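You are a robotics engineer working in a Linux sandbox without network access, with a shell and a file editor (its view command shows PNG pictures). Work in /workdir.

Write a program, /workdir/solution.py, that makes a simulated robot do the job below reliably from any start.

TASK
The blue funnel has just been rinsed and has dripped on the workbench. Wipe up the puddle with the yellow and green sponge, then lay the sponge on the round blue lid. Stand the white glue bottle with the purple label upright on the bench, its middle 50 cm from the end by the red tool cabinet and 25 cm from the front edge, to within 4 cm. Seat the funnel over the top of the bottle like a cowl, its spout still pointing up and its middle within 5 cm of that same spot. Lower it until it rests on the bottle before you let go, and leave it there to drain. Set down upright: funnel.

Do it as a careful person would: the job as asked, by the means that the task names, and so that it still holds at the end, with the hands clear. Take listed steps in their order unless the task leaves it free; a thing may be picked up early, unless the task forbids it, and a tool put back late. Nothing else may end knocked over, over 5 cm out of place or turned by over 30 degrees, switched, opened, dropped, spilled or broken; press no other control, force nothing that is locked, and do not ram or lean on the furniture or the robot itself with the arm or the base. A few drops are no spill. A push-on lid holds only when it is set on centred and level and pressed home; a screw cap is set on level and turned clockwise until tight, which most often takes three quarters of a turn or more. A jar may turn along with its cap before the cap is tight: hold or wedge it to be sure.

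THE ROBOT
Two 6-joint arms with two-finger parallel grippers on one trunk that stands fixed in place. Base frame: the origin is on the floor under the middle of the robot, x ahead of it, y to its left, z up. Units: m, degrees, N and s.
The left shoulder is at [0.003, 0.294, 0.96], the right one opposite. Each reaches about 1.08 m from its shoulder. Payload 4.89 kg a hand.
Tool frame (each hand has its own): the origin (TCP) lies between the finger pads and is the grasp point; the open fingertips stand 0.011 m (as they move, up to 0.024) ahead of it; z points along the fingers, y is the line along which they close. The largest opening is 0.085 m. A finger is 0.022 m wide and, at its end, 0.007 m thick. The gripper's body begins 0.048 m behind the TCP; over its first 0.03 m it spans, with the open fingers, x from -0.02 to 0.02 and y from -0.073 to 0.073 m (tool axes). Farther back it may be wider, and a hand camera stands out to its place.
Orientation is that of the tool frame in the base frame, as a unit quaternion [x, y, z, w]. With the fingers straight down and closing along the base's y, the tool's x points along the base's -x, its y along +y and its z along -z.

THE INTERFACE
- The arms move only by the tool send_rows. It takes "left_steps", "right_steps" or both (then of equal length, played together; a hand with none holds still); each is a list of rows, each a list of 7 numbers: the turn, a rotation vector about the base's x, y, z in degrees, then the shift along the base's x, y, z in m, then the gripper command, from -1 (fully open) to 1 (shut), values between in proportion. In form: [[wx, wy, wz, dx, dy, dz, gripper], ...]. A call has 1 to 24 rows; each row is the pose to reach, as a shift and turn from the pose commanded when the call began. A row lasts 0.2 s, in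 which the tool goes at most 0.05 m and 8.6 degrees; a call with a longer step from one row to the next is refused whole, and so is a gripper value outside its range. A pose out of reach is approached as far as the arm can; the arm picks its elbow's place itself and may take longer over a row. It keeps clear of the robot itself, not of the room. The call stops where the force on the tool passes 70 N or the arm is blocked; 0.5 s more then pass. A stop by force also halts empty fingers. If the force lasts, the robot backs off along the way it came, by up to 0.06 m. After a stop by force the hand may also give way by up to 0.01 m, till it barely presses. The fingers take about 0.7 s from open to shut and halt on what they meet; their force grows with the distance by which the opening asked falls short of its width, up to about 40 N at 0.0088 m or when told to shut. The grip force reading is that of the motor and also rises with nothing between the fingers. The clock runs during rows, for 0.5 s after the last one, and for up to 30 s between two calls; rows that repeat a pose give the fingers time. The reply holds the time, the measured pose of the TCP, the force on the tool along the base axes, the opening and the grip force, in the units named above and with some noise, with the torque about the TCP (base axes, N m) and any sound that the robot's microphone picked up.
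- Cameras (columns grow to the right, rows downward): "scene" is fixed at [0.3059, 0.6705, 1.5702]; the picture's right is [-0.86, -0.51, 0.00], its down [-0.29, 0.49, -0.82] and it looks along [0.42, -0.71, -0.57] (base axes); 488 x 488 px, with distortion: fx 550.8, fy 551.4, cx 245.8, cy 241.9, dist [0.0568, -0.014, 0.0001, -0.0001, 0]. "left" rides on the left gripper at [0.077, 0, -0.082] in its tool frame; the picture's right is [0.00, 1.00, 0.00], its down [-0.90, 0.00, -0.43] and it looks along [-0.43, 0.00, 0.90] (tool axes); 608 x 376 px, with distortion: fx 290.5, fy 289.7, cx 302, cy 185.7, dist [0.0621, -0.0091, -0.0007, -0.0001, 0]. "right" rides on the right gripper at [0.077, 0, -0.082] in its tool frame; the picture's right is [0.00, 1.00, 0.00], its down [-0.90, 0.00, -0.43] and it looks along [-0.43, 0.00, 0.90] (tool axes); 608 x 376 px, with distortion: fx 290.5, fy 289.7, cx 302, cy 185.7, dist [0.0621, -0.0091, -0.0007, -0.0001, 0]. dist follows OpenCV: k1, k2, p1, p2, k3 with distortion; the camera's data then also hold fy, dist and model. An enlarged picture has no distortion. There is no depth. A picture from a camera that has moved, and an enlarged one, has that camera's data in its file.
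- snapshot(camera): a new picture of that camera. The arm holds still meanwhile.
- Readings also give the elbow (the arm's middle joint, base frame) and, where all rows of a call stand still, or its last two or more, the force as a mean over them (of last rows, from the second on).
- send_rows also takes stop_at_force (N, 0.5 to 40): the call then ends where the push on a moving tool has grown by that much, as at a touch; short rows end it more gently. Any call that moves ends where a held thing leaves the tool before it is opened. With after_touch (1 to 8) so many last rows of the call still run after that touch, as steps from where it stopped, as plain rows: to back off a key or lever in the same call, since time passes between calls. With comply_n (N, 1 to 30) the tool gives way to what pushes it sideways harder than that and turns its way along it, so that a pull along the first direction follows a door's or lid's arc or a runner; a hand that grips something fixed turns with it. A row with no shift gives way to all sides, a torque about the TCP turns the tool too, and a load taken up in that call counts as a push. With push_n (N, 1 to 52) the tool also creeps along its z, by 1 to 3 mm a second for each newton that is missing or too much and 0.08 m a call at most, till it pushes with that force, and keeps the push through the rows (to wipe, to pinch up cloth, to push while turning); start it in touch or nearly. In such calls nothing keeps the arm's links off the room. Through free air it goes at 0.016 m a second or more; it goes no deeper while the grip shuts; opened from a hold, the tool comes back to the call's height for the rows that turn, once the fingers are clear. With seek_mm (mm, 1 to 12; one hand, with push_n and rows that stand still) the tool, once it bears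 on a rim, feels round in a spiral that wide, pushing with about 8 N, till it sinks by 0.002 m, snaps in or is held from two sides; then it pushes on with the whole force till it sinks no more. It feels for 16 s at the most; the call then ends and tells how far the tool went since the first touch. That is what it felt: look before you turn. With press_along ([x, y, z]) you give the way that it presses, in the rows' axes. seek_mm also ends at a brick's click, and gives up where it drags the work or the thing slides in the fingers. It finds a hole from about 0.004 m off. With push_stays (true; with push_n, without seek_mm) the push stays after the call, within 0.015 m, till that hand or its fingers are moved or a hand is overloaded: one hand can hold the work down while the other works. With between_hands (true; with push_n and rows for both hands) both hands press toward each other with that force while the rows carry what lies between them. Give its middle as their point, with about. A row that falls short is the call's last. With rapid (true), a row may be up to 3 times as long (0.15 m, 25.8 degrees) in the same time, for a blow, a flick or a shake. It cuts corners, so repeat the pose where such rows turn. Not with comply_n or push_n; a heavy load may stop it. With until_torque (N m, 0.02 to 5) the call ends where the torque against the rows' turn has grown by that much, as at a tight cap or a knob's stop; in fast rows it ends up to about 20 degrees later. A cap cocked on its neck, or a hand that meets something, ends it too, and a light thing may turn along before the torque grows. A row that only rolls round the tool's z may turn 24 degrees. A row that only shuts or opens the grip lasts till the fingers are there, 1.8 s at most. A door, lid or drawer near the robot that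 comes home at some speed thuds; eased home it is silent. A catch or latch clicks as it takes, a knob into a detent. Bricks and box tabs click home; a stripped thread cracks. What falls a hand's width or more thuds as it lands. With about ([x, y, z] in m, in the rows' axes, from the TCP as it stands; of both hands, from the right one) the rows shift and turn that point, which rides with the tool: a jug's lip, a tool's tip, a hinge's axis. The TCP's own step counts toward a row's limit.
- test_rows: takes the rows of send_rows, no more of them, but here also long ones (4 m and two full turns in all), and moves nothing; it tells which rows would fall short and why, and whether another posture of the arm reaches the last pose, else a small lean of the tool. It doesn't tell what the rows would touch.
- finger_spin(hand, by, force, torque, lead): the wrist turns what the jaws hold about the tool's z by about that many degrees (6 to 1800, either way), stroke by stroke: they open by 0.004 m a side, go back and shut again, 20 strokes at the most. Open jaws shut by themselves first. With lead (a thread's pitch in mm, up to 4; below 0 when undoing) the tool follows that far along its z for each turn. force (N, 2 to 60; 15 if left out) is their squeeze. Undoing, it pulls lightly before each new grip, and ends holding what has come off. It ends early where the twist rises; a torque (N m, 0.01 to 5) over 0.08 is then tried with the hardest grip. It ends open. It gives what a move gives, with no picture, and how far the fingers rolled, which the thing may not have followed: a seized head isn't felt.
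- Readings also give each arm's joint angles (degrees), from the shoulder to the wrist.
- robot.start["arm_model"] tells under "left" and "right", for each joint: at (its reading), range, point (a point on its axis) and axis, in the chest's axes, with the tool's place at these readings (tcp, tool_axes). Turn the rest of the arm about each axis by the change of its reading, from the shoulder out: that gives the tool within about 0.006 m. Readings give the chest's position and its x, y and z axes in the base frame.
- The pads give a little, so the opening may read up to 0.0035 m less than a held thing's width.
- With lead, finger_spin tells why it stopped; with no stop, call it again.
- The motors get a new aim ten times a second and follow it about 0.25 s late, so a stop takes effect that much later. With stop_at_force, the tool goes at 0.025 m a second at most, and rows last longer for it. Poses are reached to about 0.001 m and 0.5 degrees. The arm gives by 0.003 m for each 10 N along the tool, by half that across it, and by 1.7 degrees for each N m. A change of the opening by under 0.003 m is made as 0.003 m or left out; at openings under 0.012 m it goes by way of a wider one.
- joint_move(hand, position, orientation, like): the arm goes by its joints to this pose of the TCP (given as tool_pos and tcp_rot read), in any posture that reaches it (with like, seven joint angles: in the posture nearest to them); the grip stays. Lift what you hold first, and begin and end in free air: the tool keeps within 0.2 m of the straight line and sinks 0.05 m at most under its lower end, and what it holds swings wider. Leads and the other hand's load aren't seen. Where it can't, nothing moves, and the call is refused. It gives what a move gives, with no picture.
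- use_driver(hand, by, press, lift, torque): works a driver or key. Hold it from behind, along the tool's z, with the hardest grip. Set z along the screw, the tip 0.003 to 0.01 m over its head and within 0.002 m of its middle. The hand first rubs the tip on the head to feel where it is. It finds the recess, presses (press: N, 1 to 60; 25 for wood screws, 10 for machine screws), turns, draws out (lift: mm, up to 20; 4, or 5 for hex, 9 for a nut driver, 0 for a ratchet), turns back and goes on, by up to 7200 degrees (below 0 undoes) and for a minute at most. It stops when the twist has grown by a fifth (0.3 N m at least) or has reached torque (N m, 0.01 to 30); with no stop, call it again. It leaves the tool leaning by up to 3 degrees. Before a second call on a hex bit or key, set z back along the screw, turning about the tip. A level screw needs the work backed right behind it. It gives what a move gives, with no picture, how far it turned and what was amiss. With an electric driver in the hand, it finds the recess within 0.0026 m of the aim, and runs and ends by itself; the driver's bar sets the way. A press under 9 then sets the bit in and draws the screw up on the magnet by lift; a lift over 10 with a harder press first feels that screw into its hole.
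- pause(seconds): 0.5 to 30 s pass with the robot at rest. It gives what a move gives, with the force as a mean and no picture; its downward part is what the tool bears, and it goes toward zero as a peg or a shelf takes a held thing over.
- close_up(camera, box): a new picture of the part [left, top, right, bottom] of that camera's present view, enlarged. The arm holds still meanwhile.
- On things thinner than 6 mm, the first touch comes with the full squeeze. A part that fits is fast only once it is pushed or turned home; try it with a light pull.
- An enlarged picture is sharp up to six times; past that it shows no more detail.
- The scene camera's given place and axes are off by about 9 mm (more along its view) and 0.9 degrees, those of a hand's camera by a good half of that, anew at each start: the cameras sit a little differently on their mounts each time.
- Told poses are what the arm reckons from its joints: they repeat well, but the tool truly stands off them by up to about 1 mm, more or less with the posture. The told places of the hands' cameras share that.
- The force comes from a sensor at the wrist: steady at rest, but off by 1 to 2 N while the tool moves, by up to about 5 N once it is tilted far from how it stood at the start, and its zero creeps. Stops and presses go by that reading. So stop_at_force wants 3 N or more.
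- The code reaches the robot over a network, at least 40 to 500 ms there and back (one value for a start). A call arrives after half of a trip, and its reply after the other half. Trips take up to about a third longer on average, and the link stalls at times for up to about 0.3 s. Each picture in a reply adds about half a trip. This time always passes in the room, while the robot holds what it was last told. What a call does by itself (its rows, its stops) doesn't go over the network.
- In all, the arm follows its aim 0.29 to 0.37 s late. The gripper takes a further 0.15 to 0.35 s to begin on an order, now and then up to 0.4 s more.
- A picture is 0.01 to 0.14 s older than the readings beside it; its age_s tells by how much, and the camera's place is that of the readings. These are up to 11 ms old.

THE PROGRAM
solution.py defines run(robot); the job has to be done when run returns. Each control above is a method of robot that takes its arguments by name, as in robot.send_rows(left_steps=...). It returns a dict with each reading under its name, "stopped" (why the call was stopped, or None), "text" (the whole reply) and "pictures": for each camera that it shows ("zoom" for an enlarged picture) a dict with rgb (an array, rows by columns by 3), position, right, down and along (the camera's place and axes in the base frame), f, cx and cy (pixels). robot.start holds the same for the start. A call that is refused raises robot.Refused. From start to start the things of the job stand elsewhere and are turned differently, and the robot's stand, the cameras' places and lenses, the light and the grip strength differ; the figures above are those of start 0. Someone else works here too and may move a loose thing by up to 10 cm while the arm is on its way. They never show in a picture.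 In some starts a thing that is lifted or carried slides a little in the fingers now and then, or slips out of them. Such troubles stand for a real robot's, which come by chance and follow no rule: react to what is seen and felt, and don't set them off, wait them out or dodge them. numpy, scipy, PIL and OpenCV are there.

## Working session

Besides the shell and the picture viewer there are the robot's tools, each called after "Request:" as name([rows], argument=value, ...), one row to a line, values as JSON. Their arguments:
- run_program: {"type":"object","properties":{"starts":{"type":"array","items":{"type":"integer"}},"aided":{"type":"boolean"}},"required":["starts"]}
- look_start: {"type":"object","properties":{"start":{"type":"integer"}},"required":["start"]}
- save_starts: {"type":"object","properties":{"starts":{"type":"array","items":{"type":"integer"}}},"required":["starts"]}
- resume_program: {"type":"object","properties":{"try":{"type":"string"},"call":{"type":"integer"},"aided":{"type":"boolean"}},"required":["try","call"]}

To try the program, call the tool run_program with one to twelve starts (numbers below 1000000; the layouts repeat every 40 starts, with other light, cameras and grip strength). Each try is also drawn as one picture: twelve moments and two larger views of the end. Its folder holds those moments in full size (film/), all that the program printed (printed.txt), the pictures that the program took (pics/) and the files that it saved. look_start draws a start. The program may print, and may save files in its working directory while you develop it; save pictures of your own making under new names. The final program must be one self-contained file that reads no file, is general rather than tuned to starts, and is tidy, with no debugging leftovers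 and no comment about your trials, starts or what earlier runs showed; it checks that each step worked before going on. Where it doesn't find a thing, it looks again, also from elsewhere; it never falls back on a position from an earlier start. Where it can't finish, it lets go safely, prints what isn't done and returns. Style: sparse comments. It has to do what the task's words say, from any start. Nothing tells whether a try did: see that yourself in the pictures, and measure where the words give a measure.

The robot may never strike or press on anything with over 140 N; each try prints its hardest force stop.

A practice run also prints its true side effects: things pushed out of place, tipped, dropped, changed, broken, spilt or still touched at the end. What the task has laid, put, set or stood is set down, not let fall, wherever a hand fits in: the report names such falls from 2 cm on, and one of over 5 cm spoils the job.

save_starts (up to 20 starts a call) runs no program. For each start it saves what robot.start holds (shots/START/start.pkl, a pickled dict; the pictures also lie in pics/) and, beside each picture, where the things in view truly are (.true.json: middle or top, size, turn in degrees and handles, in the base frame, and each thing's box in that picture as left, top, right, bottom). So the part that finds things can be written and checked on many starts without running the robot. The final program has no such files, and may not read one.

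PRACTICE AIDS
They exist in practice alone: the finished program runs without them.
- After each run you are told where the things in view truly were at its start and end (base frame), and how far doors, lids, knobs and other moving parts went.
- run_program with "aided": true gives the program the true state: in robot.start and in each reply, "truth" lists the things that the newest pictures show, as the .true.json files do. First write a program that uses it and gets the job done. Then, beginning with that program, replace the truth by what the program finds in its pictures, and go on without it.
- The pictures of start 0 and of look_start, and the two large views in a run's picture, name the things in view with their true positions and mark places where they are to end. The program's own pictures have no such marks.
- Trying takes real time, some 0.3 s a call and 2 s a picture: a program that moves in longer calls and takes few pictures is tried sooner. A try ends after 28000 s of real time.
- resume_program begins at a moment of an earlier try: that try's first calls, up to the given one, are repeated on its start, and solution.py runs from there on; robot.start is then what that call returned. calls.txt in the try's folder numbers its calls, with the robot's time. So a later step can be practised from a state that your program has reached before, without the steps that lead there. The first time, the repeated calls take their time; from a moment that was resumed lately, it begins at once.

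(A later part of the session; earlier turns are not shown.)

```bash
cd /workdir && wc -l src/*.py && cat src/a_head.py src/b_shapes.py src/c_view.py
```

```text
   60 src/a_head.py
  100 src/b_shapes.py
   93 src/c_view.py
  172 src/d_fit.py
  142 src/e_bench.py
  237 src/f_arm.py
  163 src/g_scene.py
  205 src/h_handling.py
  158 src/i_job.py
 1330 total
"""Wipe up the puddle, lay the sponge on the lid, stand the glue bottle on its spot and seat the funnel on it."""
import itertools
from contextlib import suppress
from dataclasses import dataclass, replace
from functools import cached_property

import cv2
import numpy as np
from scipy import ndimage, sparse
from scipy.sparse.csgraph import dijkstra
from scipy.spatial.distance import cdist
from scipy.spatial.transform import Rotation

UP = np.array([0.0, 0.0, 1.0])
FROM_END, FROM_FRONT = 0.50, 0.25
OPEN = 0.085
REACH = 1.05


class Setback(Exception):
    """A step did not work; it may be tried again after a fresh look."""


class NoWay(Setback):
    """No move was found that is both clear and within reach."""


def unit(v):
    return v / np.linalg.norm(v)


def turn(vector):
    return cv2.Rodrigues(np.array(vector, float))[0]


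def turn_between(a, b):
    return Rotation.from_matrix(b @ a.T).as_rotvec()


def yawed(degrees):
    return turn(UP * np.radians(degrees))


def heading(v):
    return np.degrees(np.arctan2(v[1], v[0]))


def apart(a, b):
    return np.linalg.norm(np.asarray(a)[..., :2] - np.asarray(b)[..., :2], axis=-1)


def at_height(p, z):
    return np.array([p[0], p[1], z])


def pointing(azimuth, lean):
    """Tool axes with the fingers down, then leant outward along the azimuth."""
    return yawed(azimuth) @ turn([0, -np.radians(lean), 0]) @ np.diag([-1.0, 1.0, -1.0])


# ---------------------------------------------------------------- shapes

def lathe(*rings, core=(0.0, 0.0)):
    """Corners of a convex solid given as (height, radius) rings round a point or a rectangle."""
    angles = (np.arange(48) + 0.5) * np.pi / 24
    way = np.c_[np.cos(angles), np.sin(angles)]
    return np.vstack([np.c_[np.sign(way) * core + radius * way, np.full(48, z)] for z, radius in rings])


@dataclass(frozen=True, eq=False)
class Shape:
    name: str
    colour: str
    parts: tuple  # the coloured parts, each convex
    eye: float  # height of their middle
    profile: tuple  # (height, radius) rings of the whole thing
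    core: tuple = (0.0, 0.0)

    @cached_property
    def body(self):
        return lathe(*self.profile, core=self.core)

    @property
    def height(self):
        return self.profile[-1][0]

    def radius(self, height=0.0):
        return np.interp(height, *np.array(self.profile).T) + np.hypot(*self.core)


LID = Shape("lid", "light blue", (lathe((0.0006, 0.0591), (0.0087, 0.0599)),), 0.005, ((0, 0.061), (0.0095, 0.061)))
SPONGE = Shape("sponge", "green", (lathe((0.0265, 0.0088), (0.0316, 0.0087), core=(0.038, 0.023)),),
               0.029, ((0, 0.008), (0.032, 0.008)), (0.038, 0.023))
BOTTLE = Shape("glue bottle", "purple",
               (lathe((0.1328, 0.0143), (0.148, 0.0144), (0.1515, 0.0073)), lathe((0.149, 0.0073), (0.175, 0.0033))),
               0.146, ((0, 0.034), (0.096, 0.034), (0.128, 0.015), (0.148, 0.015), (0.175, 0.004)))
FUNNEL = Shape("funnel", "dark blue",
               (lathe((0.0015, 0.0568), (0.0053, 0.0575), (0.072, 0.0084)), lathe((0.068, 0.0085), (0.125, 0.0058))),
               0.025, ((0, 0.075), (0.006, 0.058), (0.072, 0.009), (0.125, 0.006)))
LYING_BOTTLE = replace(BOTTLE, colour="white", eye=0.06, parts=(
    np.vstack([lathe((0, 0.016), (0.005, 0.021), (0.094, 0.021), core=(0, 0.012)), lathe((0.131, 0.0125))]),))
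SEAT = 0.0895  # height of the funnel's rim when it rests on the bottle


@dataclass(eq=False)
class Thing:
    shape: Shape
    place: np.ndarray  # middle of its foot
    axes: np.ndarray
    match: float = 0.0

    def point(self, height):
        return self.place + height * self.axes[:, 2]

    @property
    def tilt(self):
        return np.degrees(np.arccos(np.clip(self.axes[2, 2], -1, 1)))

    @property
    def fallen(self):
        return self.tilt > 45

    @property
    def look(self):
        """The shape that it is known by in pictures."""
        return LYING_BOTTLE if self.shape is BOTTLE and self.fallen else self.shape

    @property
    def middle(self):
        return self.point(self.look.eye)

    @property
    def lengthwise(self):
        return self.axes[:, 2 if self.fallen else 0]

    @property
    def parts(self):
        return [part @ self.axes.T + self.place for part in self.look.parts]

    @property
    def body(self):
        return self.shape.body @ self.axes.T + self.place

    def shifted(self, shift):
        return replace(self, place=self.place + shift)

    def moved(self, step):
        """Shifted by step[:3] and turned by step[3:] about its coloured middle."""
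        axes = turn(step[3:]) @ self.axes
        return replace(self, place=self.middle + step[:3] - self.look.eye * axes[:, 2], axes=axes)

    def distance(self, points):
        offset = points - self.place
        height = offset @ self.axes[:, 2]
        radius = np.linalg.norm(offset - height[:, None] * self.axes[:, 2], axis=1)
        slices = np.linspace(0, self.shape.height, 18)
        beside = np.maximum(radius[:, None] - self.shape.radius(slices), 0)
        return np.hypot(beside, height[:, None] - slices).min(axis=1)


# ---------------------------------------------------------------- pictures

COLOURS = {  # ranges of hue and of saturation, least brightness
    "light blue": ((190, 218), (0.15, 1), 0.10),
    "dark blue": ((213, 250), (0.22, 1), 0.05),
    "purple": ((250, 315), (0.22, 1), 0.06),
    "green": ((80, 160), (0.13, 1), 0.08),
    "red": ((-15, 10), (0.55, 1), 0.12),
    "white": ((0, 360), (0, 0.27), 0.40),
}


def sample(image, pixels):
    pixels = np.asarray(pixels, np.float32)
    return cv2.remap(image, pixels[..., 0], pixels[..., 1], cv2.INTER_LINEAR)


def fingertip(width):
    """How far the fingertips stand ahead of the TCP at this opening."""
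    return 0.024 - 0.013 * (width / OPEN) ** 2


class View:
    """A picture without distortion, with the place and axes of its camera."""

    def __init__(self, picture, arm):
        self.arm = arm
        self.told_place = np.array(picture["position"], float)
        self.told_axes = Rotation.from_matrix([picture[k] for k in ("right", "down", "along")]).as_matrix()
        self.focal = np.array([picture["f"], picture.get("fy", picture["f"])])
        self.centre = np.array([picture["cx"], picture["cy"]])
        self.rgb = np.asarray(picture["rgb"], np.float32) / 255
        self.size = np.array(self.rgb.shape[1::-1])
        self.valid = np.ones(self.rgb.shape[:2], np.float32)
        if picture.get("dist") is not None:
            matrix = np.array([[self.focal[0], 0, self.centre[0]], [0, self.focal[1], self.centre[1]], [0, 0, 1]])
            self.rgb, self.valid = (cv2.undistort(a, matrix, np.array(picture["dist"], float)) for a in (self.rgb, self.valid))
        self.masks, self.patches = {}, {}
        self.remount()
        self.hide(arm.fingers())

    def hide(self, parts):
        clear = (self.valid > 0.99) & ~self.silhouette(parts)
        self.valid = cv2.erode(clear.astype(np.float32), np.ones((3, 3)), borderValue=0)

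    def remount(self):
        error = self.arm.mount_error
        self.place = self.told_place + error[:3] @ self.told_axes
        self.axes = turn(error[3:]).T @ self.told_axes

    def depth(self, points):
        return (points - self.place) @ self.axes[2]

    def project(self, points):
        q = (points - self.place) @ self.axes.T
        return q[..., :2] / np.maximum(q[..., 2:], 0.01) * self.focal + self.centre

    def ray(self, pixel):
        return np.r_[(np.asarray(pixel) - self.centre) / self.focal, 1] @ self.axes

    def on_level(self, pixel, z):
        ray = self.ray(pixel)
        return self.place + ray * (z - self.place[2]) / min(ray[2], -1e-3)

    def silhouette(self, parts, margin=0):
        canvas = np.zeros(self.size[::-1] + 2 * margin, np.uint8)
        for part in parts:
            pixels = np.clip(self.project(part) + margin, -4000, 4000)
            cv2.fillConvexPoly(canvas, cv2.convexHull(np.round(pixels * 8).astype(np.int32)), 1, shift=3)
        return canvas.astype(bool)

    @cached_property
    def hsv(self):
        return cv2.cvtColor(cv2.GaussianBlur(self.rgb, (0, 0), 0.8), cv2.COLOR_RGB2HSV)

    def mask(self, colour):
        if colour not in self.masks:
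            (low, high), (least, most), brightness = COLOURS[colour]
            h, s, v = np.moveaxis(self.hsv, 2, 0)
            mask = ((h - low) % 360 < high - low) & (s >= least) & (s <= most) & (v > brightness) & (self.valid > 0)
            mask = cv2.morphologyEx(mask.astype(np.uint8), cv2.MORPH_CLOSE, np.ones((3, 3)))
            self.masks[colour] = cv2.morphologyEx(mask, cv2.MORPH_OPEN, np.ones((2, 2))).astype(np.float32)
        return self.masks[colour]

    def blobs(self, colour, most=6):
        """Middles and areas of the largest patches of a colour."""
        if colour not in self.patches:
            self.patches[colour] = cv2.connectedComponentsWithStats(self.mask(colour).astype(np.uint8))[2:]
        stats, middles = self.patches[colour]
        order = 1 + np.argsort(-stats[1:, cv2.CC_STAT_AREA])[:most]
        return [(middles[i], stats[i, cv2.CC_STAT_AREA]) for i in order if stats[i, cv2.CC_STAT_AREA] > 25]
```

```bash
cd /workdir && cat src/d_fit.py src/e_bench.py
```

```text
# ---------------------------------------------------------------- fitting shapes to pictures

STANDING = np.array([0.05, 0.05, 1e-5, 1e-5, 1e-5, 0.5])  # how freely a fit may shift (m) and turn (rad)
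UPRIGHT = np.array([0.05, 0.05, 0.003, 1e-5, 1e-5, 0.5])
AFLOAT = np.array([0.05, 0.05, 0.05, 1e-5, 1e-5, 0.5])
SLIDING = np.array([1e-5, 1e-5, 0.03, 1e-5, 1e-5, 1e-5])
LOOSE = np.array([0.05, 0.05, 0.03, 0.3, 0.3, 0.3])


def outline(view, thing):
    """Points on the thing's visible outline, and the outward direction of each in the picture."""
    hulls = []
    for part in thing.parts:
        if view.depth(part).min() < 0.02:
            return np.zeros((0, 3)), np.zeros((0, 2))
        pixels = view.project(part)
        order = cv2.convexHull(pixels.astype(np.float32), returnPoints=False)[:, 0]
        sides = np.roll(pixels[order], -1, axis=0) - pixels[order]
        lengths = np.linalg.norm(sides, axis=1) + 1e-9
        hulls.append((part[order], pixels[order], sides[:, ::-1] * [1, -1] / lengths[:, None], lengths))
    spacing = max(2.0, sum(hull[3].sum() for hull in hulls) / 250)
    points, normals = [], []
    for hull in hulls:
        corners, _, outward, lengths = hull
        along = np.interp(np.arange(0, lengths.sum(), spacing), np.r_[0, np.cumsum(lengths)], np.arange(len(lengths) + 1))
        side = np.minimum(along.astype(int), len(lengths) - 1)
        spots = corners[side] + (along - side)[:, None] * (np.roll(corners, -1, axis=0) - corners)[side]
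        free = np.ones(len(spots), bool)
        for other in hulls:
            if other is not hull:
                free &= (view.project(spots) @ other[2].T - (other[1] * other[2]).sum(axis=1)).max(axis=1) > 1
        points.append(spots[free])
        normals.append(outward[side][free])
    return np.vstack(points), np.vstack(normals)


def edge_gaps(view, thing, reach):
    """Pixel gaps from outline points to the colour's edge, their slopes per metre of shift, and the points."""
    points, normals = outline(view, thing)
    if not len(points):
        return np.zeros(0), points, points
    pixels = view.project(points)
    steps = np.arange(-reach - 1, reach + 2)
    line = pixels[:, None] + steps[None, :, None] * normals[:, None]
    inside, valid = sample(view.mask(thing.look.colour), line) > 0.5, sample(view.valid, line) > 0.99
    edge = inside[:, :-2] & ~inside[:, 1:-1] & ~inside[:, 2:] & valid[:, 1:-1] & valid[:, 2:]
    found = edge.any(axis=1) & valid[:, reach + 1]
    gaps = steps[np.where(edge, np.abs(steps[:-2] + 0.5), np.inf).argmin(axis=1)] + 0.5
    for _ in range(2 if reach <= 4 else 0):
        # The true edge is where the colour is halfway between inside and outside.
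        span = np.linspace(-3, 3, 13)
        colours = sample(view.rgb, pixels[:, None] + (gaps[:, None] + span)[..., None] * normals[:, None])
        contrast = colours[:, :2].mean(axis=1) - colours[:, -2:].mean(axis=1)
        strength = (contrast ** 2).sum(axis=1) + 1e-9
        share = ((colours - colours[:, -2:].mean(axis=1, keepdims=True)) * contrast[:, None]).sum(axis=2) / strength[:, None]
        gaps = gaps + np.where(strength > 0.003, 6.5 * (np.clip(share, 0, 1).mean(axis=1) - 0.5), 0)
    pull = normals * view.focal
    slopes = np.c_[pull, -(normals * (pixels - view.centre)).sum(axis=1)] @ view.axes / view.depth(points)[:, None]
    return gaps[found], slopes[found], points[found]


def weights(gaps, reach):
    return 1 / np.sqrt(1 + (gaps / max(0.7, reach / 3)) ** 2)


def pose_slopes(thing, slopes, points):
    return np.c_[slopes, np.cross(points - thing.middle, slopes)]


def match(thing, views):
    """From 0 to 1: how well the thing's outline holds its colour and parts it from the surroundings."""
    total = seen = 0.0
    for view in views:
        points, normals = outline(view, thing)
        if len(points) < 8:
            continue
        margin = max(2, 0.0015 * view.focal[0] / view.depth(points).mean())
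        probes = view.project(points)[:, None] + np.array([-margin, 1.5 * margin])[None, :, None] * normals[:, None]
        visible = sample(view.valid, probes).min(axis=1) > 0.99
        colour = sample(view.mask(thing.look.colour), probes)
        total += (np.clip(colour[:, 0] - colour[:, 1], 0, 1) * visible).mean()
        seen += visible.mean()
    return total / (seen + 0.05 * len(views)) if views else 0.0


def fit(thing, views, freedom, reaches=(24, 16, 12, 8, 6, 4, 3, 3)):
    """The thing moved so that its outline lies on the edges of its colour."""
    drift = np.zeros(6)
    for reach in reaches:
        rows, wanted = [np.eye(6)], [-drift / freedom]
        for view in views:
            gaps, slopes, points = edge_gaps(view, thing, reach)
            weight = weights(gaps, reach) / max(1.0, reach / 2)
            rows.append(pose_slopes(thing, slopes, points) * freedom * weight[:, None])
            wanted.append(gaps * weight)
        step = np.linalg.lstsq(np.vstack(rows), np.concatenate(wanted), rcond=None)[0] * freedom
        drift += step
        thing = thing.moved(step)
    return replace(thing, match=match(thing, views))


def resting(shape, fallen):
    """The thing in each of the ways that it can rest, with its coloured middle above the origin."""
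    if not fallen:
        return [Thing(shape, np.zeros(3), yawed(yaw)) for yaw in ((0, 45, 90, 135) if shape is SPONGE else (0,))]
    things = []
    for pitch, roll, height in {BOTTLE: ((90, 0, 0.021), (90, 90, 0.032)), FUNNEL: ((113, 0, 0.047),)}[shape]:
        for yaw in range(0, 360, 45):
            thing = Thing(shape, np.zeros(3), yawed(yaw) @ turn([0, np.radians(pitch), 0]) @ yawed(roll))
            things.append(thing.shifted(height * UP - thing.middle))
    return things


def search(shape, views, level, fallen=False, allowed=lambda thing: thing.place[0] < REACH):
    """The best fit among all patches of the shape's colour, for a thing that rests at this level."""
    guesses = []
    for view, thing in itertools.product(views, resting(shape, fallen)):
        for pixel, area in view.blobs(thing.look.colour):
            guess = thing.shifted(at_height(view.on_level(pixel, level + thing.middle[2]), level))
            if allowed(guess) and 0.3 < area / (view.silhouette(guess.parts).sum() + 1) < 3:
                guess = fit(guess, [view], STANDING, (16, 8, 6))
                guesses.append(replace(guess, match=match(guess, views)))
    chosen = []
    for guess in sorted(guesses, key=lambda thing: -thing.match):
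        if sum(apart(guess.middle, other.middle) < 0.05 for other in chosen) < 3:
            chosen.append(guess)
    fits = [thing for thing in (fit(guess, views, STANDING) for guess in chosen[:7]) if allowed(thing)]
    return max(fits, key=lambda thing: thing.match, default=None)


def find_lid(views):
    """The lid at any height: its size in a picture tells how far away it is."""
    fits = []
    for view in views:
        for pixel, area in view.blobs(LID.colour, 3):
            ray = view.ray(pixel)
            depth = view.focal[0] * LID.radius() * np.sqrt(np.pi * abs(ray[2]) / area)
            guess = fit(Thing(LID, view.place + depth * ray, np.eye(3)), [view], AFLOAT, (16, 8, 6))
            fits.append(fit(guess, views, AFLOAT))
    return max(fits, key=lambda thing: thing.match, default=None)


def calibrate(things, views, arms):
    """Adjusts the hand cameras' mounts, the things' places and their common level together."""
    mount_spread = np.repeat([0.003, 0.006], 3)
    first = 6 * len(arms)
    count = first + 3 * len(things) + 1
    spread = np.r_[np.tile(mount_spread, len(arms)), np.tile([0.05, 0.05, 0.5], len(things)), 0.05]
    for reach in (10, 8, 6, 4, 4, 3, 3):
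        rows, wanted = [np.eye(count)], [np.zeros(count)]
        wanted[0][:first] = -np.concatenate([arm.mount_error / mount_spread for arm in arms])
        for view, (i, thing) in itertools.product(views, enumerate(things)):
            gaps, slopes, points = edge_gaps(view, thing, reach)
            own = pose_slopes(thing, slopes, points)
            row = np.zeros((len(gaps), count))
            k = 6 * arms.index(view.arm)
            row[:, k:k + 6] = -np.c_[slopes @ view.axes.T, np.cross(points - view.place, slopes) @ view.axes.T]
            row[:, first + 3 * i:first + 3 * i + 3] = own[:, [0, 1, 5]]
            row[:, -1] = own[:, 2]
            weight = weights(gaps, reach) * 8 / np.sqrt(len(gaps) + 40)
            rows.append(row * spread * weight[:, None])
            wanted.append(gaps * weight)
        step = np.linalg.lstsq(np.vstack(rows), np.concatenate(wanted), rcond=None)[0] * spread
        for arm, change in zip(arms, step[:first].reshape(-1, 6)):
            arm.mount_error = arm.mount_error + change
        for view in views:
            view.remount()
        things = [thing.moved(np.array([x, y, step[-1], 0, 0, yaw]))
                  for thing, (x, y, yaw) in zip(things, step[first:-1].reshape(-1, 3))]
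    return things


# ---------------------------------------------------------------- the bench top

CELL = 0.002
GRID = np.stack(np.meshgrid(np.arange(0.25, 1.15, CELL), np.arange(-0.9, 0.9, CELL), indexing="ij"), axis=-1)
STRIDE = 5  # cells to a step of a route


def cell_of(points):
    cells = np.round((np.asarray(points)[..., :2] - GRID[0, 0]) / CELL).astype(int)
    return tuple(np.moveaxis(np.clip(cells, 0, np.array(GRID.shape[:2]) - 1), -1, 0))


def depth_within(mask):
    """Distance of each cell from the mask's border, negative outside it."""
    inner, outer = (cv2.distanceTransform(m.astype(np.uint8), cv2.DIST_L2, 5) for m in (mask, ~mask))
    return np.clip(inner - outer, -1000, 1000) * CELL


def local_mean(values, mask, cells):
    weight = mask.astype(np.float32)
    return cv2.GaussianBlur(values * weight, (0, 0), cells) / (cv2.GaussianBlur(weight, (0, 0), cells) + 1e-6)


class Plan:
    """A picture laid flat on the bench top, in colour ratios that do not depend on the light's strength."""

    def __init__(self, view, wood_near, things):
        points = np.dstack([GRID, np.full(GRID.shape[:2], wood_near[2])])
        pixels = view.project(points)
        clear = view.valid * ~view.silhouette([thing.body for thing in things])
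        self.camera = view.place
        self.seen = (sample(clear, pixels) > 0.99) & (view.depth(points) > 0.05)
        self.red = sample(view.mask("red"), pixels) > 0.5
        r, g, b = np.moveaxis(np.log(cv2.GaussianBlur(sample(view.rgb, pixels), (0, 0), 1.0) + 0.01), 2, 0)
        self.redness, self.light, warmth = r - g, g, r - b
        likely = self.seen & (self.redness > 0.1) & (self.redness < 0.45) & (g > b) & (apart(GRID, wood_near) < 0.3)
        self.wood = np.zeros(self.seen.shape, np.float32)
        if likely.sum() > 500:
            odd = np.maximum(np.abs(warmth - np.median(warmth[likely])),
                             2 * np.abs(self.redness - np.median(self.redness[likely])))
            self.wood = np.clip((0.33 - odd) / 0.12, 0, 1) * (g > np.median(g[likely]) - 1.1) * self.seen

    def greyness(self, within):
        """How much less red than the wood about it each cell is; NaN where there is no bare wood."""
        dry = bare = within & (depth_within(self.wood > 0.3) > 0.006)
        for _ in range(3):
            grey = local_mean(self.redness, dry, 18) - self.redness
            dry = bare & (depth_within(bare & (grey > 0.022)) < -0.004)
        shade = self.light - local_mean(self.light, dry, 18)
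        return np.where(bare, np.where(shade > -0.3, grey, 0), np.nan)


def find_edge(plans, inside, outward):
    """The bench's edge beyond a point on it: unit normal pointing inward, offset, and length seen."""
    best = (None, None, 0.0)
    across, along = np.meshgrid(np.arange(-0.45, 0, CELL), np.arange(-0.4, 0.4, 2 * CELL), indexing="ij")
    for angle in np.arange(-8, 8.1, 0.5):
        normal = -(yawed(angle) @ outward)[:2]
        cells = cell_of(inside[:2] + across[..., None] * normal + along[..., None] * normal[::-1] * [1, -1])
        offsets = inside[:2] @ normal + across[2:-2, 0]
        for plan in plans:
            wood, other = (ndimage.uniform_filter1d(a[cells], 3, axis=0) for a in (plan.wood, plan.seen - plan.wood))
            length = (wood[4:] * other[:-4]).sum(axis=1) * 2 * CELL
            # From outside the edge a camera would take the bench's side for its top.
            length[offsets > plan.camera[:2] @ normal + 0.02] = 0
            if length.max() > best[2]:
                best = (normal, offsets[length > 0.9 * length.max()].mean(), length.max())
    return best


class Bench:
    """The bench's level, the bottle's spot on it, and where it is bare."""

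    def __init__(self, plans, inside, things):
        self.level = inside[2]
        red = sum(plan.red.sum(axis=0) for plan in plans)
        side = np.sign(red @ (GRID[0, :, 1] - inside[1]))
        if red.sum() < 2000:
            raise Setback("the red tool cabinet is not in sight")
        front, end = (find_edge(plans, inside, np.array(way)) for way in ([-1.0, 0, 0], [0, side, 0]))
        if front[2] < 0.25 or end[2] < 0.12:
            raise Setback("the edges of the bench are not in sight")
        self.spot = at_height(np.linalg.solve([front[0], end[0]], [front[1] + FROM_FRONT, end[1] + FROM_END]), self.level)
        self.inset = np.minimum(GRID @ front[0] - front[1], GRID @ end[0] - end[1])
        self.wood = ndimage.binary_opening(np.max([plan.wood for plan in plans], axis=0) > 0.5, np.ones((3, 3)))
        for thing in things:
            self.wood |= apart(GRID, thing.place) < thing.shape.radius() + 0.01

    def holds(self, point):
        return -0.03 < self.inset[cell_of(point)] and point[0] < GRID[-1, 0, 0]

    def wet_patches(self, plans):
        """Cells of each sharply bounded grey patch on the wood, the clearest first."""
        layers = np.array([plan.greyness(self.inset > 0.01) for plan in plans])
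        seen = np.isfinite(layers).sum(axis=0) >= 2
        grey = np.zeros(seen.shape)
        grey[seen] = np.nanmedian(layers[:, seen], axis=0)
        labels, count = ndimage.label(ndimage.binary_opening(ndimage.binary_fill_holes(grey > 0.033), np.ones((3, 3))))
        patches = []
        for label in np.flatnonzero(np.bincount(labels.ravel()) >= 20)[1:]:
            depth = depth_within(labels == label)
            within, around = (depth > 0.003) & (depth < 0.01), (depth < -0.003) & (depth > -0.01)
            if (seen & within).any() and seen[around].mean() > 0.7:
                step = np.median(grey[seen & within]) - np.percentile(grey[seen & around], 70)
                if 0.032 < step < 0.13:
                    patches.append((step * np.sqrt((depth > 0).sum()), GRID[depth > 0]))
        return [cells for _, cells in sorted(patches, key=lambda patch: -patch[0])]

    def hazard(self, radius, obstacles):
        """For a thing of this radius at each step of the grid: how near it is to an edge, clutter or an obstacle."""
        steps = np.s_[::STRIDE, ::STRIDE]
        hazard = 300 * np.maximum(radius + 0.02 - self.inset[steps], 0)
        hazard += 100 * np.maximum(radius + 0.01 - depth_within(self.wood)[steps], 0)
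        for thing in obstacles:
            axis = [thing.point(height) for height in np.linspace(0, thing.shape.height, 5 if thing.fallen else 1)]
            distance = np.min([apart(GRID[steps], point) for point in axis], axis=0)
            hazard += 1000 * np.maximum(radius + thing.shape.radius() + 0.02 - distance, 0)
        return hazard

    def free_place(self, near, radius, obstacles, shoulder):
        places = GRID[::STRIDE, ::STRIDE]
        cost = self.hazard(radius, obstacles) + 3 * apart(places, near) + 30 * np.maximum(apart(places, shoulder) - 0.85, 0)
        return at_height(places.reshape(-1, 2)[cost.argmin()], self.level)

    def route(self, start, goal, radius, obstacles):
        """Points along a smooth way across the bench that keeps to bare wood where it can."""
        cost = 1 + self.hazard(radius, obstacles)
        index = np.arange(cost.size).reshape(cost.shape)
        links = [(index[:, :-1], index[:, 1:], 1), (index[:-1], index[1:], 1),
                 (index[:-1, :-1], index[1:, 1:], 1.414), (index[:-1, 1:], index[1:, :-1], 1.414)]
        tails, heads, lengths = (np.concatenate([np.broadcast_to(link[k], link[0].shape).ravel() for link in links])
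                                 for k in range(3))
        graph = sparse.csr_matrix((lengths * (cost.flat[tails] + cost.flat[heads]), (tails, heads)), (cost.size,) * 2)
        first, last = (index[tuple(np.array(cell_of(p)) // STRIDE)] for p in (start, goal))
        following = dijkstra(graph, directed=False, indices=last, return_predecessors=True)[1]
        nodes = [first]
        while nodes[-1] != last:
            nodes.append(following[nodes[-1]])
        points = GRID[::STRIDE, ::STRIDE].reshape(-1, 2)[nodes]
        return np.vstack([start[:2], ndimage.uniform_filter1d(points, 5, axis=0, mode="nearest")[2:-2], goal[:2]])
```

```bash
cd /workdir && cat src/f_arm.py src/g_scene.py
```

```text
# ---------------------------------------------------------------- arms

CAMERA, GAZE = np.array([0.077, 0.0, -0.082]), np.array([-0.43, 0.0, 0.90])
ROW_TIME, ROW_TURN, MOST_ROWS = 0.2, 7.0, 24
JOINTS = [0, 1, 3, 4, 5, 6]
HAND_BALLS = np.array([[0.083, 0, -0.096, 0.033], [0, 0, -0.09, 0.044], [0, 0, -0.14, 0.048],
                       [0, 0, -0.19, 0.05], [0, 0, -0.242, 0.058]])


@dataclass(frozen=True, eq=False)
class Pose:
    place: np.ndarray
    axes: np.ndarray

    def shifted(self, shift):
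        return Pose(self.place + shift, self.axes)

    def back(self, distance):
        return self.shifted(-distance * self.axes[:, 2])

    @property
    def azimuth(self):
        return heading(self.axes[:, 1]) - 90


def sweep(poses, step, step_up=0.0):
    """Poses along the straight ways from each pose to the next, at most a step and a row's turn apart."""
    path = []
    for a, b in zip(poses, poses[1:]):
        shift, twist = b.place - a.place, turn_between(a.axes, b.axes)
        length = np.linalg.norm(shift / [step, step, max(step, step_up) if shift[2] > 0 else step])
        count = int(np.ceil(max(length, np.degrees(np.linalg.norm(twist)) / ROW_TURN, 1)))
        path += [Pose(a.place + k / count * shift, turn(k / count * twist) @ a.axes) for k in range(1, count + 1)]
    return path


def finger_parts(pose, width):
    """Corners of each finger's pad and link."""
    w, tip = width / 2, fingertip(width)
    pad = 0.012, ((w - 0.001, tip + 0.001), (w + 0.008, tip + 0.001), (w + 0.013, tip - 0.04),
                  (w - 0.001, tip - 0.06), (w + 0.013, tip - 0.06))
    link = 0.018, ((w + 0.002, tip - 0.044), (w + 0.022, tip - 0.044), (w + 0.035, -0.068), (w, -0.068))
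    return [np.array([(x, side * y, z) for x in (-half, half) for y, z in corners]) @ pose.axes.T + pose.place
            for side in (-1, 1) for half, corners in (pad, link)]


@dataclass(frozen=True)
class Grip:
    height: float  # where on the thing the fingers close
    short: float  # how far short of that point the TCP stays
    opening: float
    least_width: float  # narrower than this, the thing is gone
    carry_height: float

    @staticmethod
    def of(thing):
        return (FALLEN_GRIPS if thing.fallen else GRIPS)[thing.shape]


GRIPS = {SPONGE: Grip(0.028, 0.0, 0.041, 0.03, 0.04),
         BOTTLE: Grip(0.141, 0.011, 0.018, 0.023, 0.025),
         FUNNEL: Grip(0.098, 0.0, 0.0, 0.011, 0.03)}
FALLEN_GRIPS = {BOTTLE: Grip(0.07, 0.008, 0.034, 0.037, 0.025),
                FUNNEL: Grip(0.092, 0.011, 0.0, 0.011, 0.03)}


def grasp_pose(thing, axes):
    grip = Grip.of(thing)
    return Pose(thing.point(grip.height), axes).back(grip.short)


@dataclass(frozen=True, eq=False)
class Load:
    """How a thing sits in the hand."""

    shape: Shape
    grip: Grip
    foot: np.ndarray  # in the tool frame
    axes: np.ndarray

    @classmethod
    def gripped(cls, thing, pose):
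        """Closing fingers draw the thing to their middle and square it to their pads."""
        grip, across = Grip.of(thing), np.array([0.0, 1.0, 0.0])
        up = unit(thing.axes[:, 2] @ pose.axes * (1 - across))
        pinched = (thing.point(grip.height) - pose.place) @ pose.axes * (1 - across)
        return cls(thing.shape, grip, pinched - grip.height * up, np.c_[np.cross(across, up), across, up])

    def seen(self, thing, pose):
        return replace(self, foot=(thing.place - pose.place) @ pose.axes, axes=pose.axes.T @ thing.axes)

    def at(self, pose):
        return Thing(self.shape, pose.place + pose.axes @ self.foot, pose.axes @ self.axes)

    def standing(self, place, azimuth):
        """The pose of the tool that holds the thing upright with its foot at this place."""
        axes = yawed(azimuth - Pose(place, self.axes.T).azimuth) @ self.axes.T
        return Pose(place - axes @ self.foot, axes)


class Arm:
    """An arm with its gripper and hand camera."""

    def __init__(self, robot, side, readings):
        self.robot, self.side, self.readings = robot, side, readings
        self.mount_error = np.zeros(6)
        self.opening = OPEN
        self.load = None
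        model, chest = readings["arm_model"][side], np.array(readings["chest position"])
        self.rest_angles, self.limits = np.radians(model["at"])[JOINTS], np.radians(model["range"])[JOINTS]
        self.pivots = np.array(model["point"])[JOINTS] + chest
        self.hinges = [unit(axis) for axis in np.array(model["axis"])[JOINTS]]
        self.rest = Pose(model["tcp"] + chest, Rotation.from_matrix(np.transpose(model["tool_axes"])).as_matrix())

    def read(self, name):
        return np.array(self.readings[f"{self.side}_{name}"])

    @property
    def pose(self):
        return Pose(self.read("tool_pos"), Rotation.from_quat(self.read("tcp_rot")).as_matrix())

    @property
    def angles(self):
        return np.radians(self.read("joint angles"))[JOINTS]

    @property
    def held(self):
        return self.load.at(self.pose)

    def fingers(self):
        return finger_parts(self.pose, self.read("grip_width"))

    def outward(self, point):
        return heading(point - self.pivots[0])

    def chain(self, angles):
        """The tool's pose at these joint angles, and a point on each joint's axis with its direction."""
        axes, shift, pivots, hinges = np.eye(3), np.zeros(3), [], []
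        for pivot, hinge, angle in zip(self.pivots, self.hinges, angles - self.rest_angles):
            pivots.append(axes @ pivot + shift)
            hinges.append(axes @ hinge)
            axes = axes @ turn(hinge * angle)
            shift = pivots[-1] - axes @ pivot
        return Pose(axes @ self.rest.place + shift, axes @ self.rest.axes), np.array(pivots), np.array(hinges)

    def joints_along(self, path):
        """The joints' places at each pose of a path; None if the arm cannot follow it with some bend to spare."""
        angles, places = self.angles, []
        for goal in path:
            for _ in range(60):
                pose, pivots, hinges = self.chain(angles)
                error = np.r_[goal.place - pose.place, 0.3 * turn_between(pose.axes, goal.axes)]
                if np.linalg.norm(error) < 5e-4:
                    break
                slopes = np.c_[np.cross(hinges, pose.place - pivots), 0.3 * hinges]
                step = slopes @ np.linalg.solve(slopes.T @ slopes + 1e-4 * np.eye(6), error)
                angles = np.clip(angles + step / max(1, np.abs(step).max() / 0.3), *(self.limits + [0.15, -0.15]).T)
            else:
                return None
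            places.append(pivots)
        return places

    def balls(self, pose, pivots):
        """Middles and radii of balls that fill the forearm, wrist and hand."""
        fingers = np.vstack(finger_parts(pose, self.read("grip_width") if self.load else OPEN))
        links = np.vstack([np.linspace(pivots[2], pivots[3], 6), pivots[4]])
        return (np.vstack([fingers, HAND_BALLS[:, :3] @ pose.axes.T + pose.place, links]),
                np.r_[np.zeros(len(fingers)), HAND_BALLS[:, 3], np.full(len(links), 0.075)])

    def distance(self, points):
        middles, radii = self.balls(*self.chain(self.angles)[:2])
        return (cdist(points, middles) - radii).min(axis=1) - 0.03

    def room(self, poses, obstacles, level, load=None):
        """The least distance of arm and load from the obstacles on a way; negative if the way cannot be gone."""
        path = poses[:1] + sweep(poses, 0.025)
        joints = self.joints_along(path)
        if joints is None:
            return -1.0
        points, radii = map(np.concatenate, zip(*map(self.balls, path, joints)))
        if (points[:, 2] - radii).min() < level + 0.002:
            return -1.0
        if load:
            points = np.vstack([points] + [load.at(pose).body[::2] for pose in path])
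            radii = np.pad(radii, (0, len(points) - len(radii)))
        return min((obstacle.distance(points) - radii).min() for obstacle in obstacles)

    def look(self):
        return View(self.robot.snapshot(camera=self.side)["pictures"][self.side], self)

    def send(self, motions, **options):
        command = 1 - 2 * self.opening / OPEN
        rows = [[float(value) for value in (*motion, command)] for motion in motions]
        try:
            reply = self.robot.send_rows(**{f"{self.side}_steps": rows}, **options)
        except self.robot.Refused as refusal:
            raise Setback(f"a move was refused: {refusal}") from refusal
        self.readings.update(reply)
        self.check_hold()
        return reply["stopped"]

    def check_hold(self):
        if self.load and (self.read("grip_width") < self.load.grip.least_width or self.read("gripper_force") < 2):
            name, self.load = self.load.shape.name, None
            raise Setback(f"the {name} is not in the fingers")

    def follow(self, poses, speed=0.2, rising=0.0, **options):
        """Moves through the poses; tells whether a touch that was watched for ended the move."""
        path = sweep([self.pose, *poses], speed * ROW_TIME, rising * ROW_TIME)
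        for first in range(0, len(path), MOST_ROWS):
            start, part = self.pose, path[first:first + MOST_ROWS]
            stopped = self.send([(*np.degrees(turn_between(start.axes, pose.axes)), *(pose.place - start.place))
                                 for pose in part], **options)
            if stopped and "stop_at_force" in options and "force" in stopped:
                return True
            if stopped or np.linalg.norm(self.pose.place - part[-1].place) > 0.015:
                raise Setback(f"the {self.side} arm fell short: {stopped or 'out of reach'}")
        return False

    def feel(self, goal):
        """Moves gently toward a pose; tells whether something firm was met on the way."""
        last = None
        while self.follow([goal], 0.025, stop_at_force=3):
            if last is not None and np.linalg.norm(self.pose.place - last) < 0.0015:
                return True
            last = self.pose.place
        return False

    def set_opening(self, opening):
        self.opening = opening
        self.send(np.zeros((3, 6)))

    def release(self):
        self.load = None
        self.set_opening(OPEN)


# ---------------------------------------------------------------- seeing and moving in the scene

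LOOKS = (((0.50, 0.40, 1.15), -40, 10), ((0.62, 0.22, 1.15), 40, -10), ((0.50, 0.25, 1.10), 0, 35),
         ((0.72, 0.25, 1.14), 0, -20))  # place, azimuth and lean of the left tool; mirrored for the right
MORE_LOOKS = (((0.60, 0.05, 1.20), 0, 10), ((0.68, 0.50, 1.18), -10, 0), ((0.42, 0.15, 1.15), -20, 15))
PARKED = ((0.45, 0.38, 1.18), 0, 10)
TRAVEL_HEIGHT = 0.28
FAIR_MATCH, GOOD_MATCH = 0.35, 0.6


def stance(arm, place, azimuth, lean):
    side = np.sign(arm.pivots[0, 1])
    return Pose(np.multiply(place, (1, side, 1)), pointing(side * azimuth, lean))


def best_fit(things):
    return max((thing for thing in things if thing and thing.match > FAIR_MATCH), key=lambda thing: thing.match, default=None)


def roomiest(options, room, enough=0.02):
    """The first option that leaves enough room, or else the one that leaves the most."""
    best, most = None, 0.002
    for option in options:
        found = room(option)
        if found > enough:
            return option
        if found > most:
            best, most = option, found
    if best is None:
        raise NoWay("there is no clear way within reach")
    return best


def shifted_much(a, b):
    yaw_matters = a.shape is SPONGE or a.fallen
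    turned = yaw_matters and abs(np.cross(a.lengthwise, b.lengthwise)[2]) > 0.1
    return turned or apart(a.middle, b.middle) > 0.008


class Things(dict):
    def __missing__(self, shape):
        raise Setback(f"the {shape.name} is not in sight")


class Scene:
    """What is known of the bench and the things on it, and how the arms get about among them."""

    def __init__(self, robot):
        readings = dict(robot.start)
        self.left, self.right = self.arms = [Arm(robot, side, readings) for side in ("left", "right")]
        self.first_views = [View(readings["pictures"][arm.side], arm) for arm in self.arms]
        self.things = Things()
        self.bench = self.puddle = None

    def others(self, *shapes):
        return [thing for shape, thing in self.things.items() if shape not in shapes]

    def room(self, arm, poses, *ignored, load=None):
        other = self.left if arm is self.right else self.right
        return arm.room(poses, [other, *self.others(*ignored)], self.bench.level, load)

    def above(self, arm, pose):
        rise = max(self.bench.level + TRAVEL_HEIGHT - pose.place[2], 0)
        inward = np.clip(apart(pose.place, arm.pivots[0]) - 0.6, 0, rise / 2)
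        return pose.shifted(yawed(arm.outward(pose.place)) @ [-inward, 0, rise])

    def travel(self, arm, goal):
        if apart(arm.pose.place, goal.place) < 0.15 and self.room(arm, [arm.pose, goal]) > 0.03:
            arm.follow([goal])
        else:
            arm.follow([self.above(arm, arm.pose), self.above(arm, goal), goal])

    def park(self, arm):
        parked = stance(arm, *PARKED)
        if apart(arm.pose.place, parked.place) > 0.01:
            self.travel(arm, parked)

    def look_round(self, looks):
        views = []
        for arm in (self.right, self.left):
            for look in looks:
                arm.follow([stance(arm, *look)])
                views.append(arm.look())
            arm.follow([stance(arm, *PARKED)])
        return views

    def look_at(self, arm, target, azimuth, leans=(10, 20, 0, 30, 45)):
        def viewpoint(lean):
            axes = pointing(azimuth, lean)
            place = target - axes @ (0.38 * GAZE + CAMERA)
            return Pose(at_height(place, max(place[2], self.bench.level + TRAVEL_HEIGHT)), axes)

        self.travel(arm, roomiest(map(viewpoint, leans), lambda pose: self.room(arm, [pose])))
        return arm.look()

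    def first_reading(self, views):
        """Finds the things as they stand at the outset, and with them the cameras' mounts and the bench."""
        lid = best_fit([find_lid(views)])
        if not lid:
            raise Setback("the lid is not in sight")
        found = [lid]
        # The small things are easier to tell from clutter once the large ones have set the cameras right.
        for shapes in ((FUNNEL,), (FUNNEL, BOTTLE, SPONGE)):
            fits = [best_fit([search(shape, views, found[0].place[2])]) for shape in shapes]
            found = calibrate([found[0], *filter(None, fits)], views, self.arms)
        self.things = Things({thing.shape: thing for thing in found})
        plans = [Plan(view, found[0].place, found) for view in views]
        bench = Bench(plans, found[0].place, found)
        patches = [patch for patch in bench.wet_patches(plans) if len(patch) > 150]
        if not patches:
            raise Setback("the puddle is not in sight")
        self.bench, self.puddle = bench, patches[0]

    def locate(self, shape, views):
        """A thing in the best fitting of the ways that it may rest."""
        level, last = self.bench.level, self.things.get(shape)
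        fits = [last and fit(last, views, STANDING)]
        fits += [search(shape, views, level + rest) for rest in {SPONGE: (0, LID.height), FUNNEL: (0, SEAT)}.get(shape, (0,))]
        if shape in FALLEN_GRIPS and not any(thing and thing.match > GOOD_MATCH for thing in fits):
            fits.append(search(shape, views, level, fallen=True, allowed=lambda thing: self.bench.holds(thing.middle)))
        best = max(filter(None, fits), key=lambda thing: thing.match, default=None)
        if best and shape is FUNNEL:
            best = fit(best, views, LOOSE)
        return best_fit([best])

    def new_reading(self, views):
        found = {shape: self.locate(shape, views) for shape in (LID, SPONGE, FUNNEL)}
        funnel = found[FUNNEL]
        if funnel and not funnel.fallen and funnel.place[2] > self.bench.level + SEAT / 2:
            found[BOTTLE] = Thing(BOTTLE, at_height(funnel.point(0.08), self.bench.level), np.eye(3))
        else:
            found[BOTTLE] = self.locate(BOTTLE, views)
        self.things = Things({shape: thing for shape, thing in found.items() if thing})

    def take_stock(self):
        """Looks over the whole bench, and again from elsewhere if something is missing."""
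        read = self.new_reading if self.bench else self.first_reading
        views, self.first_views = self.first_views + self.look_round(LOOKS), []
        with suppress(Setback):
            read(views)
            if len(self.things) == 4:
                return
        read(views + self.look_round(MORE_LOOKS))

    def sight(self, shape, views):
        """The thing as it is now, looked for about the place where it was last seen; None if it is not there."""
        last = self.things[shape]
        seen = fit(last, views, STANDING)
        if last.fallen or seen.match > GOOD_MATCH and not shifted_much(seen, last):
            return best_fit([seen])
        return best_fit([seen, search(shape, views, last.place[2], allowed=lambda thing: apart(thing.place, last.place) < 0.2)])

    def find(self, arm, shape):
        """Looks at a thing, from other sides too if need be."""
        target = self.things[shape].middle
        for swerve in (0, 30, -30):
            seen = self.sight(shape, [self.look_at(arm, target, arm.outward(target) + swerve)])
            if seen:
                self.things[shape] = seen
                return seen
        raise Setback(f"the {shape.name} is not where it was")
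```

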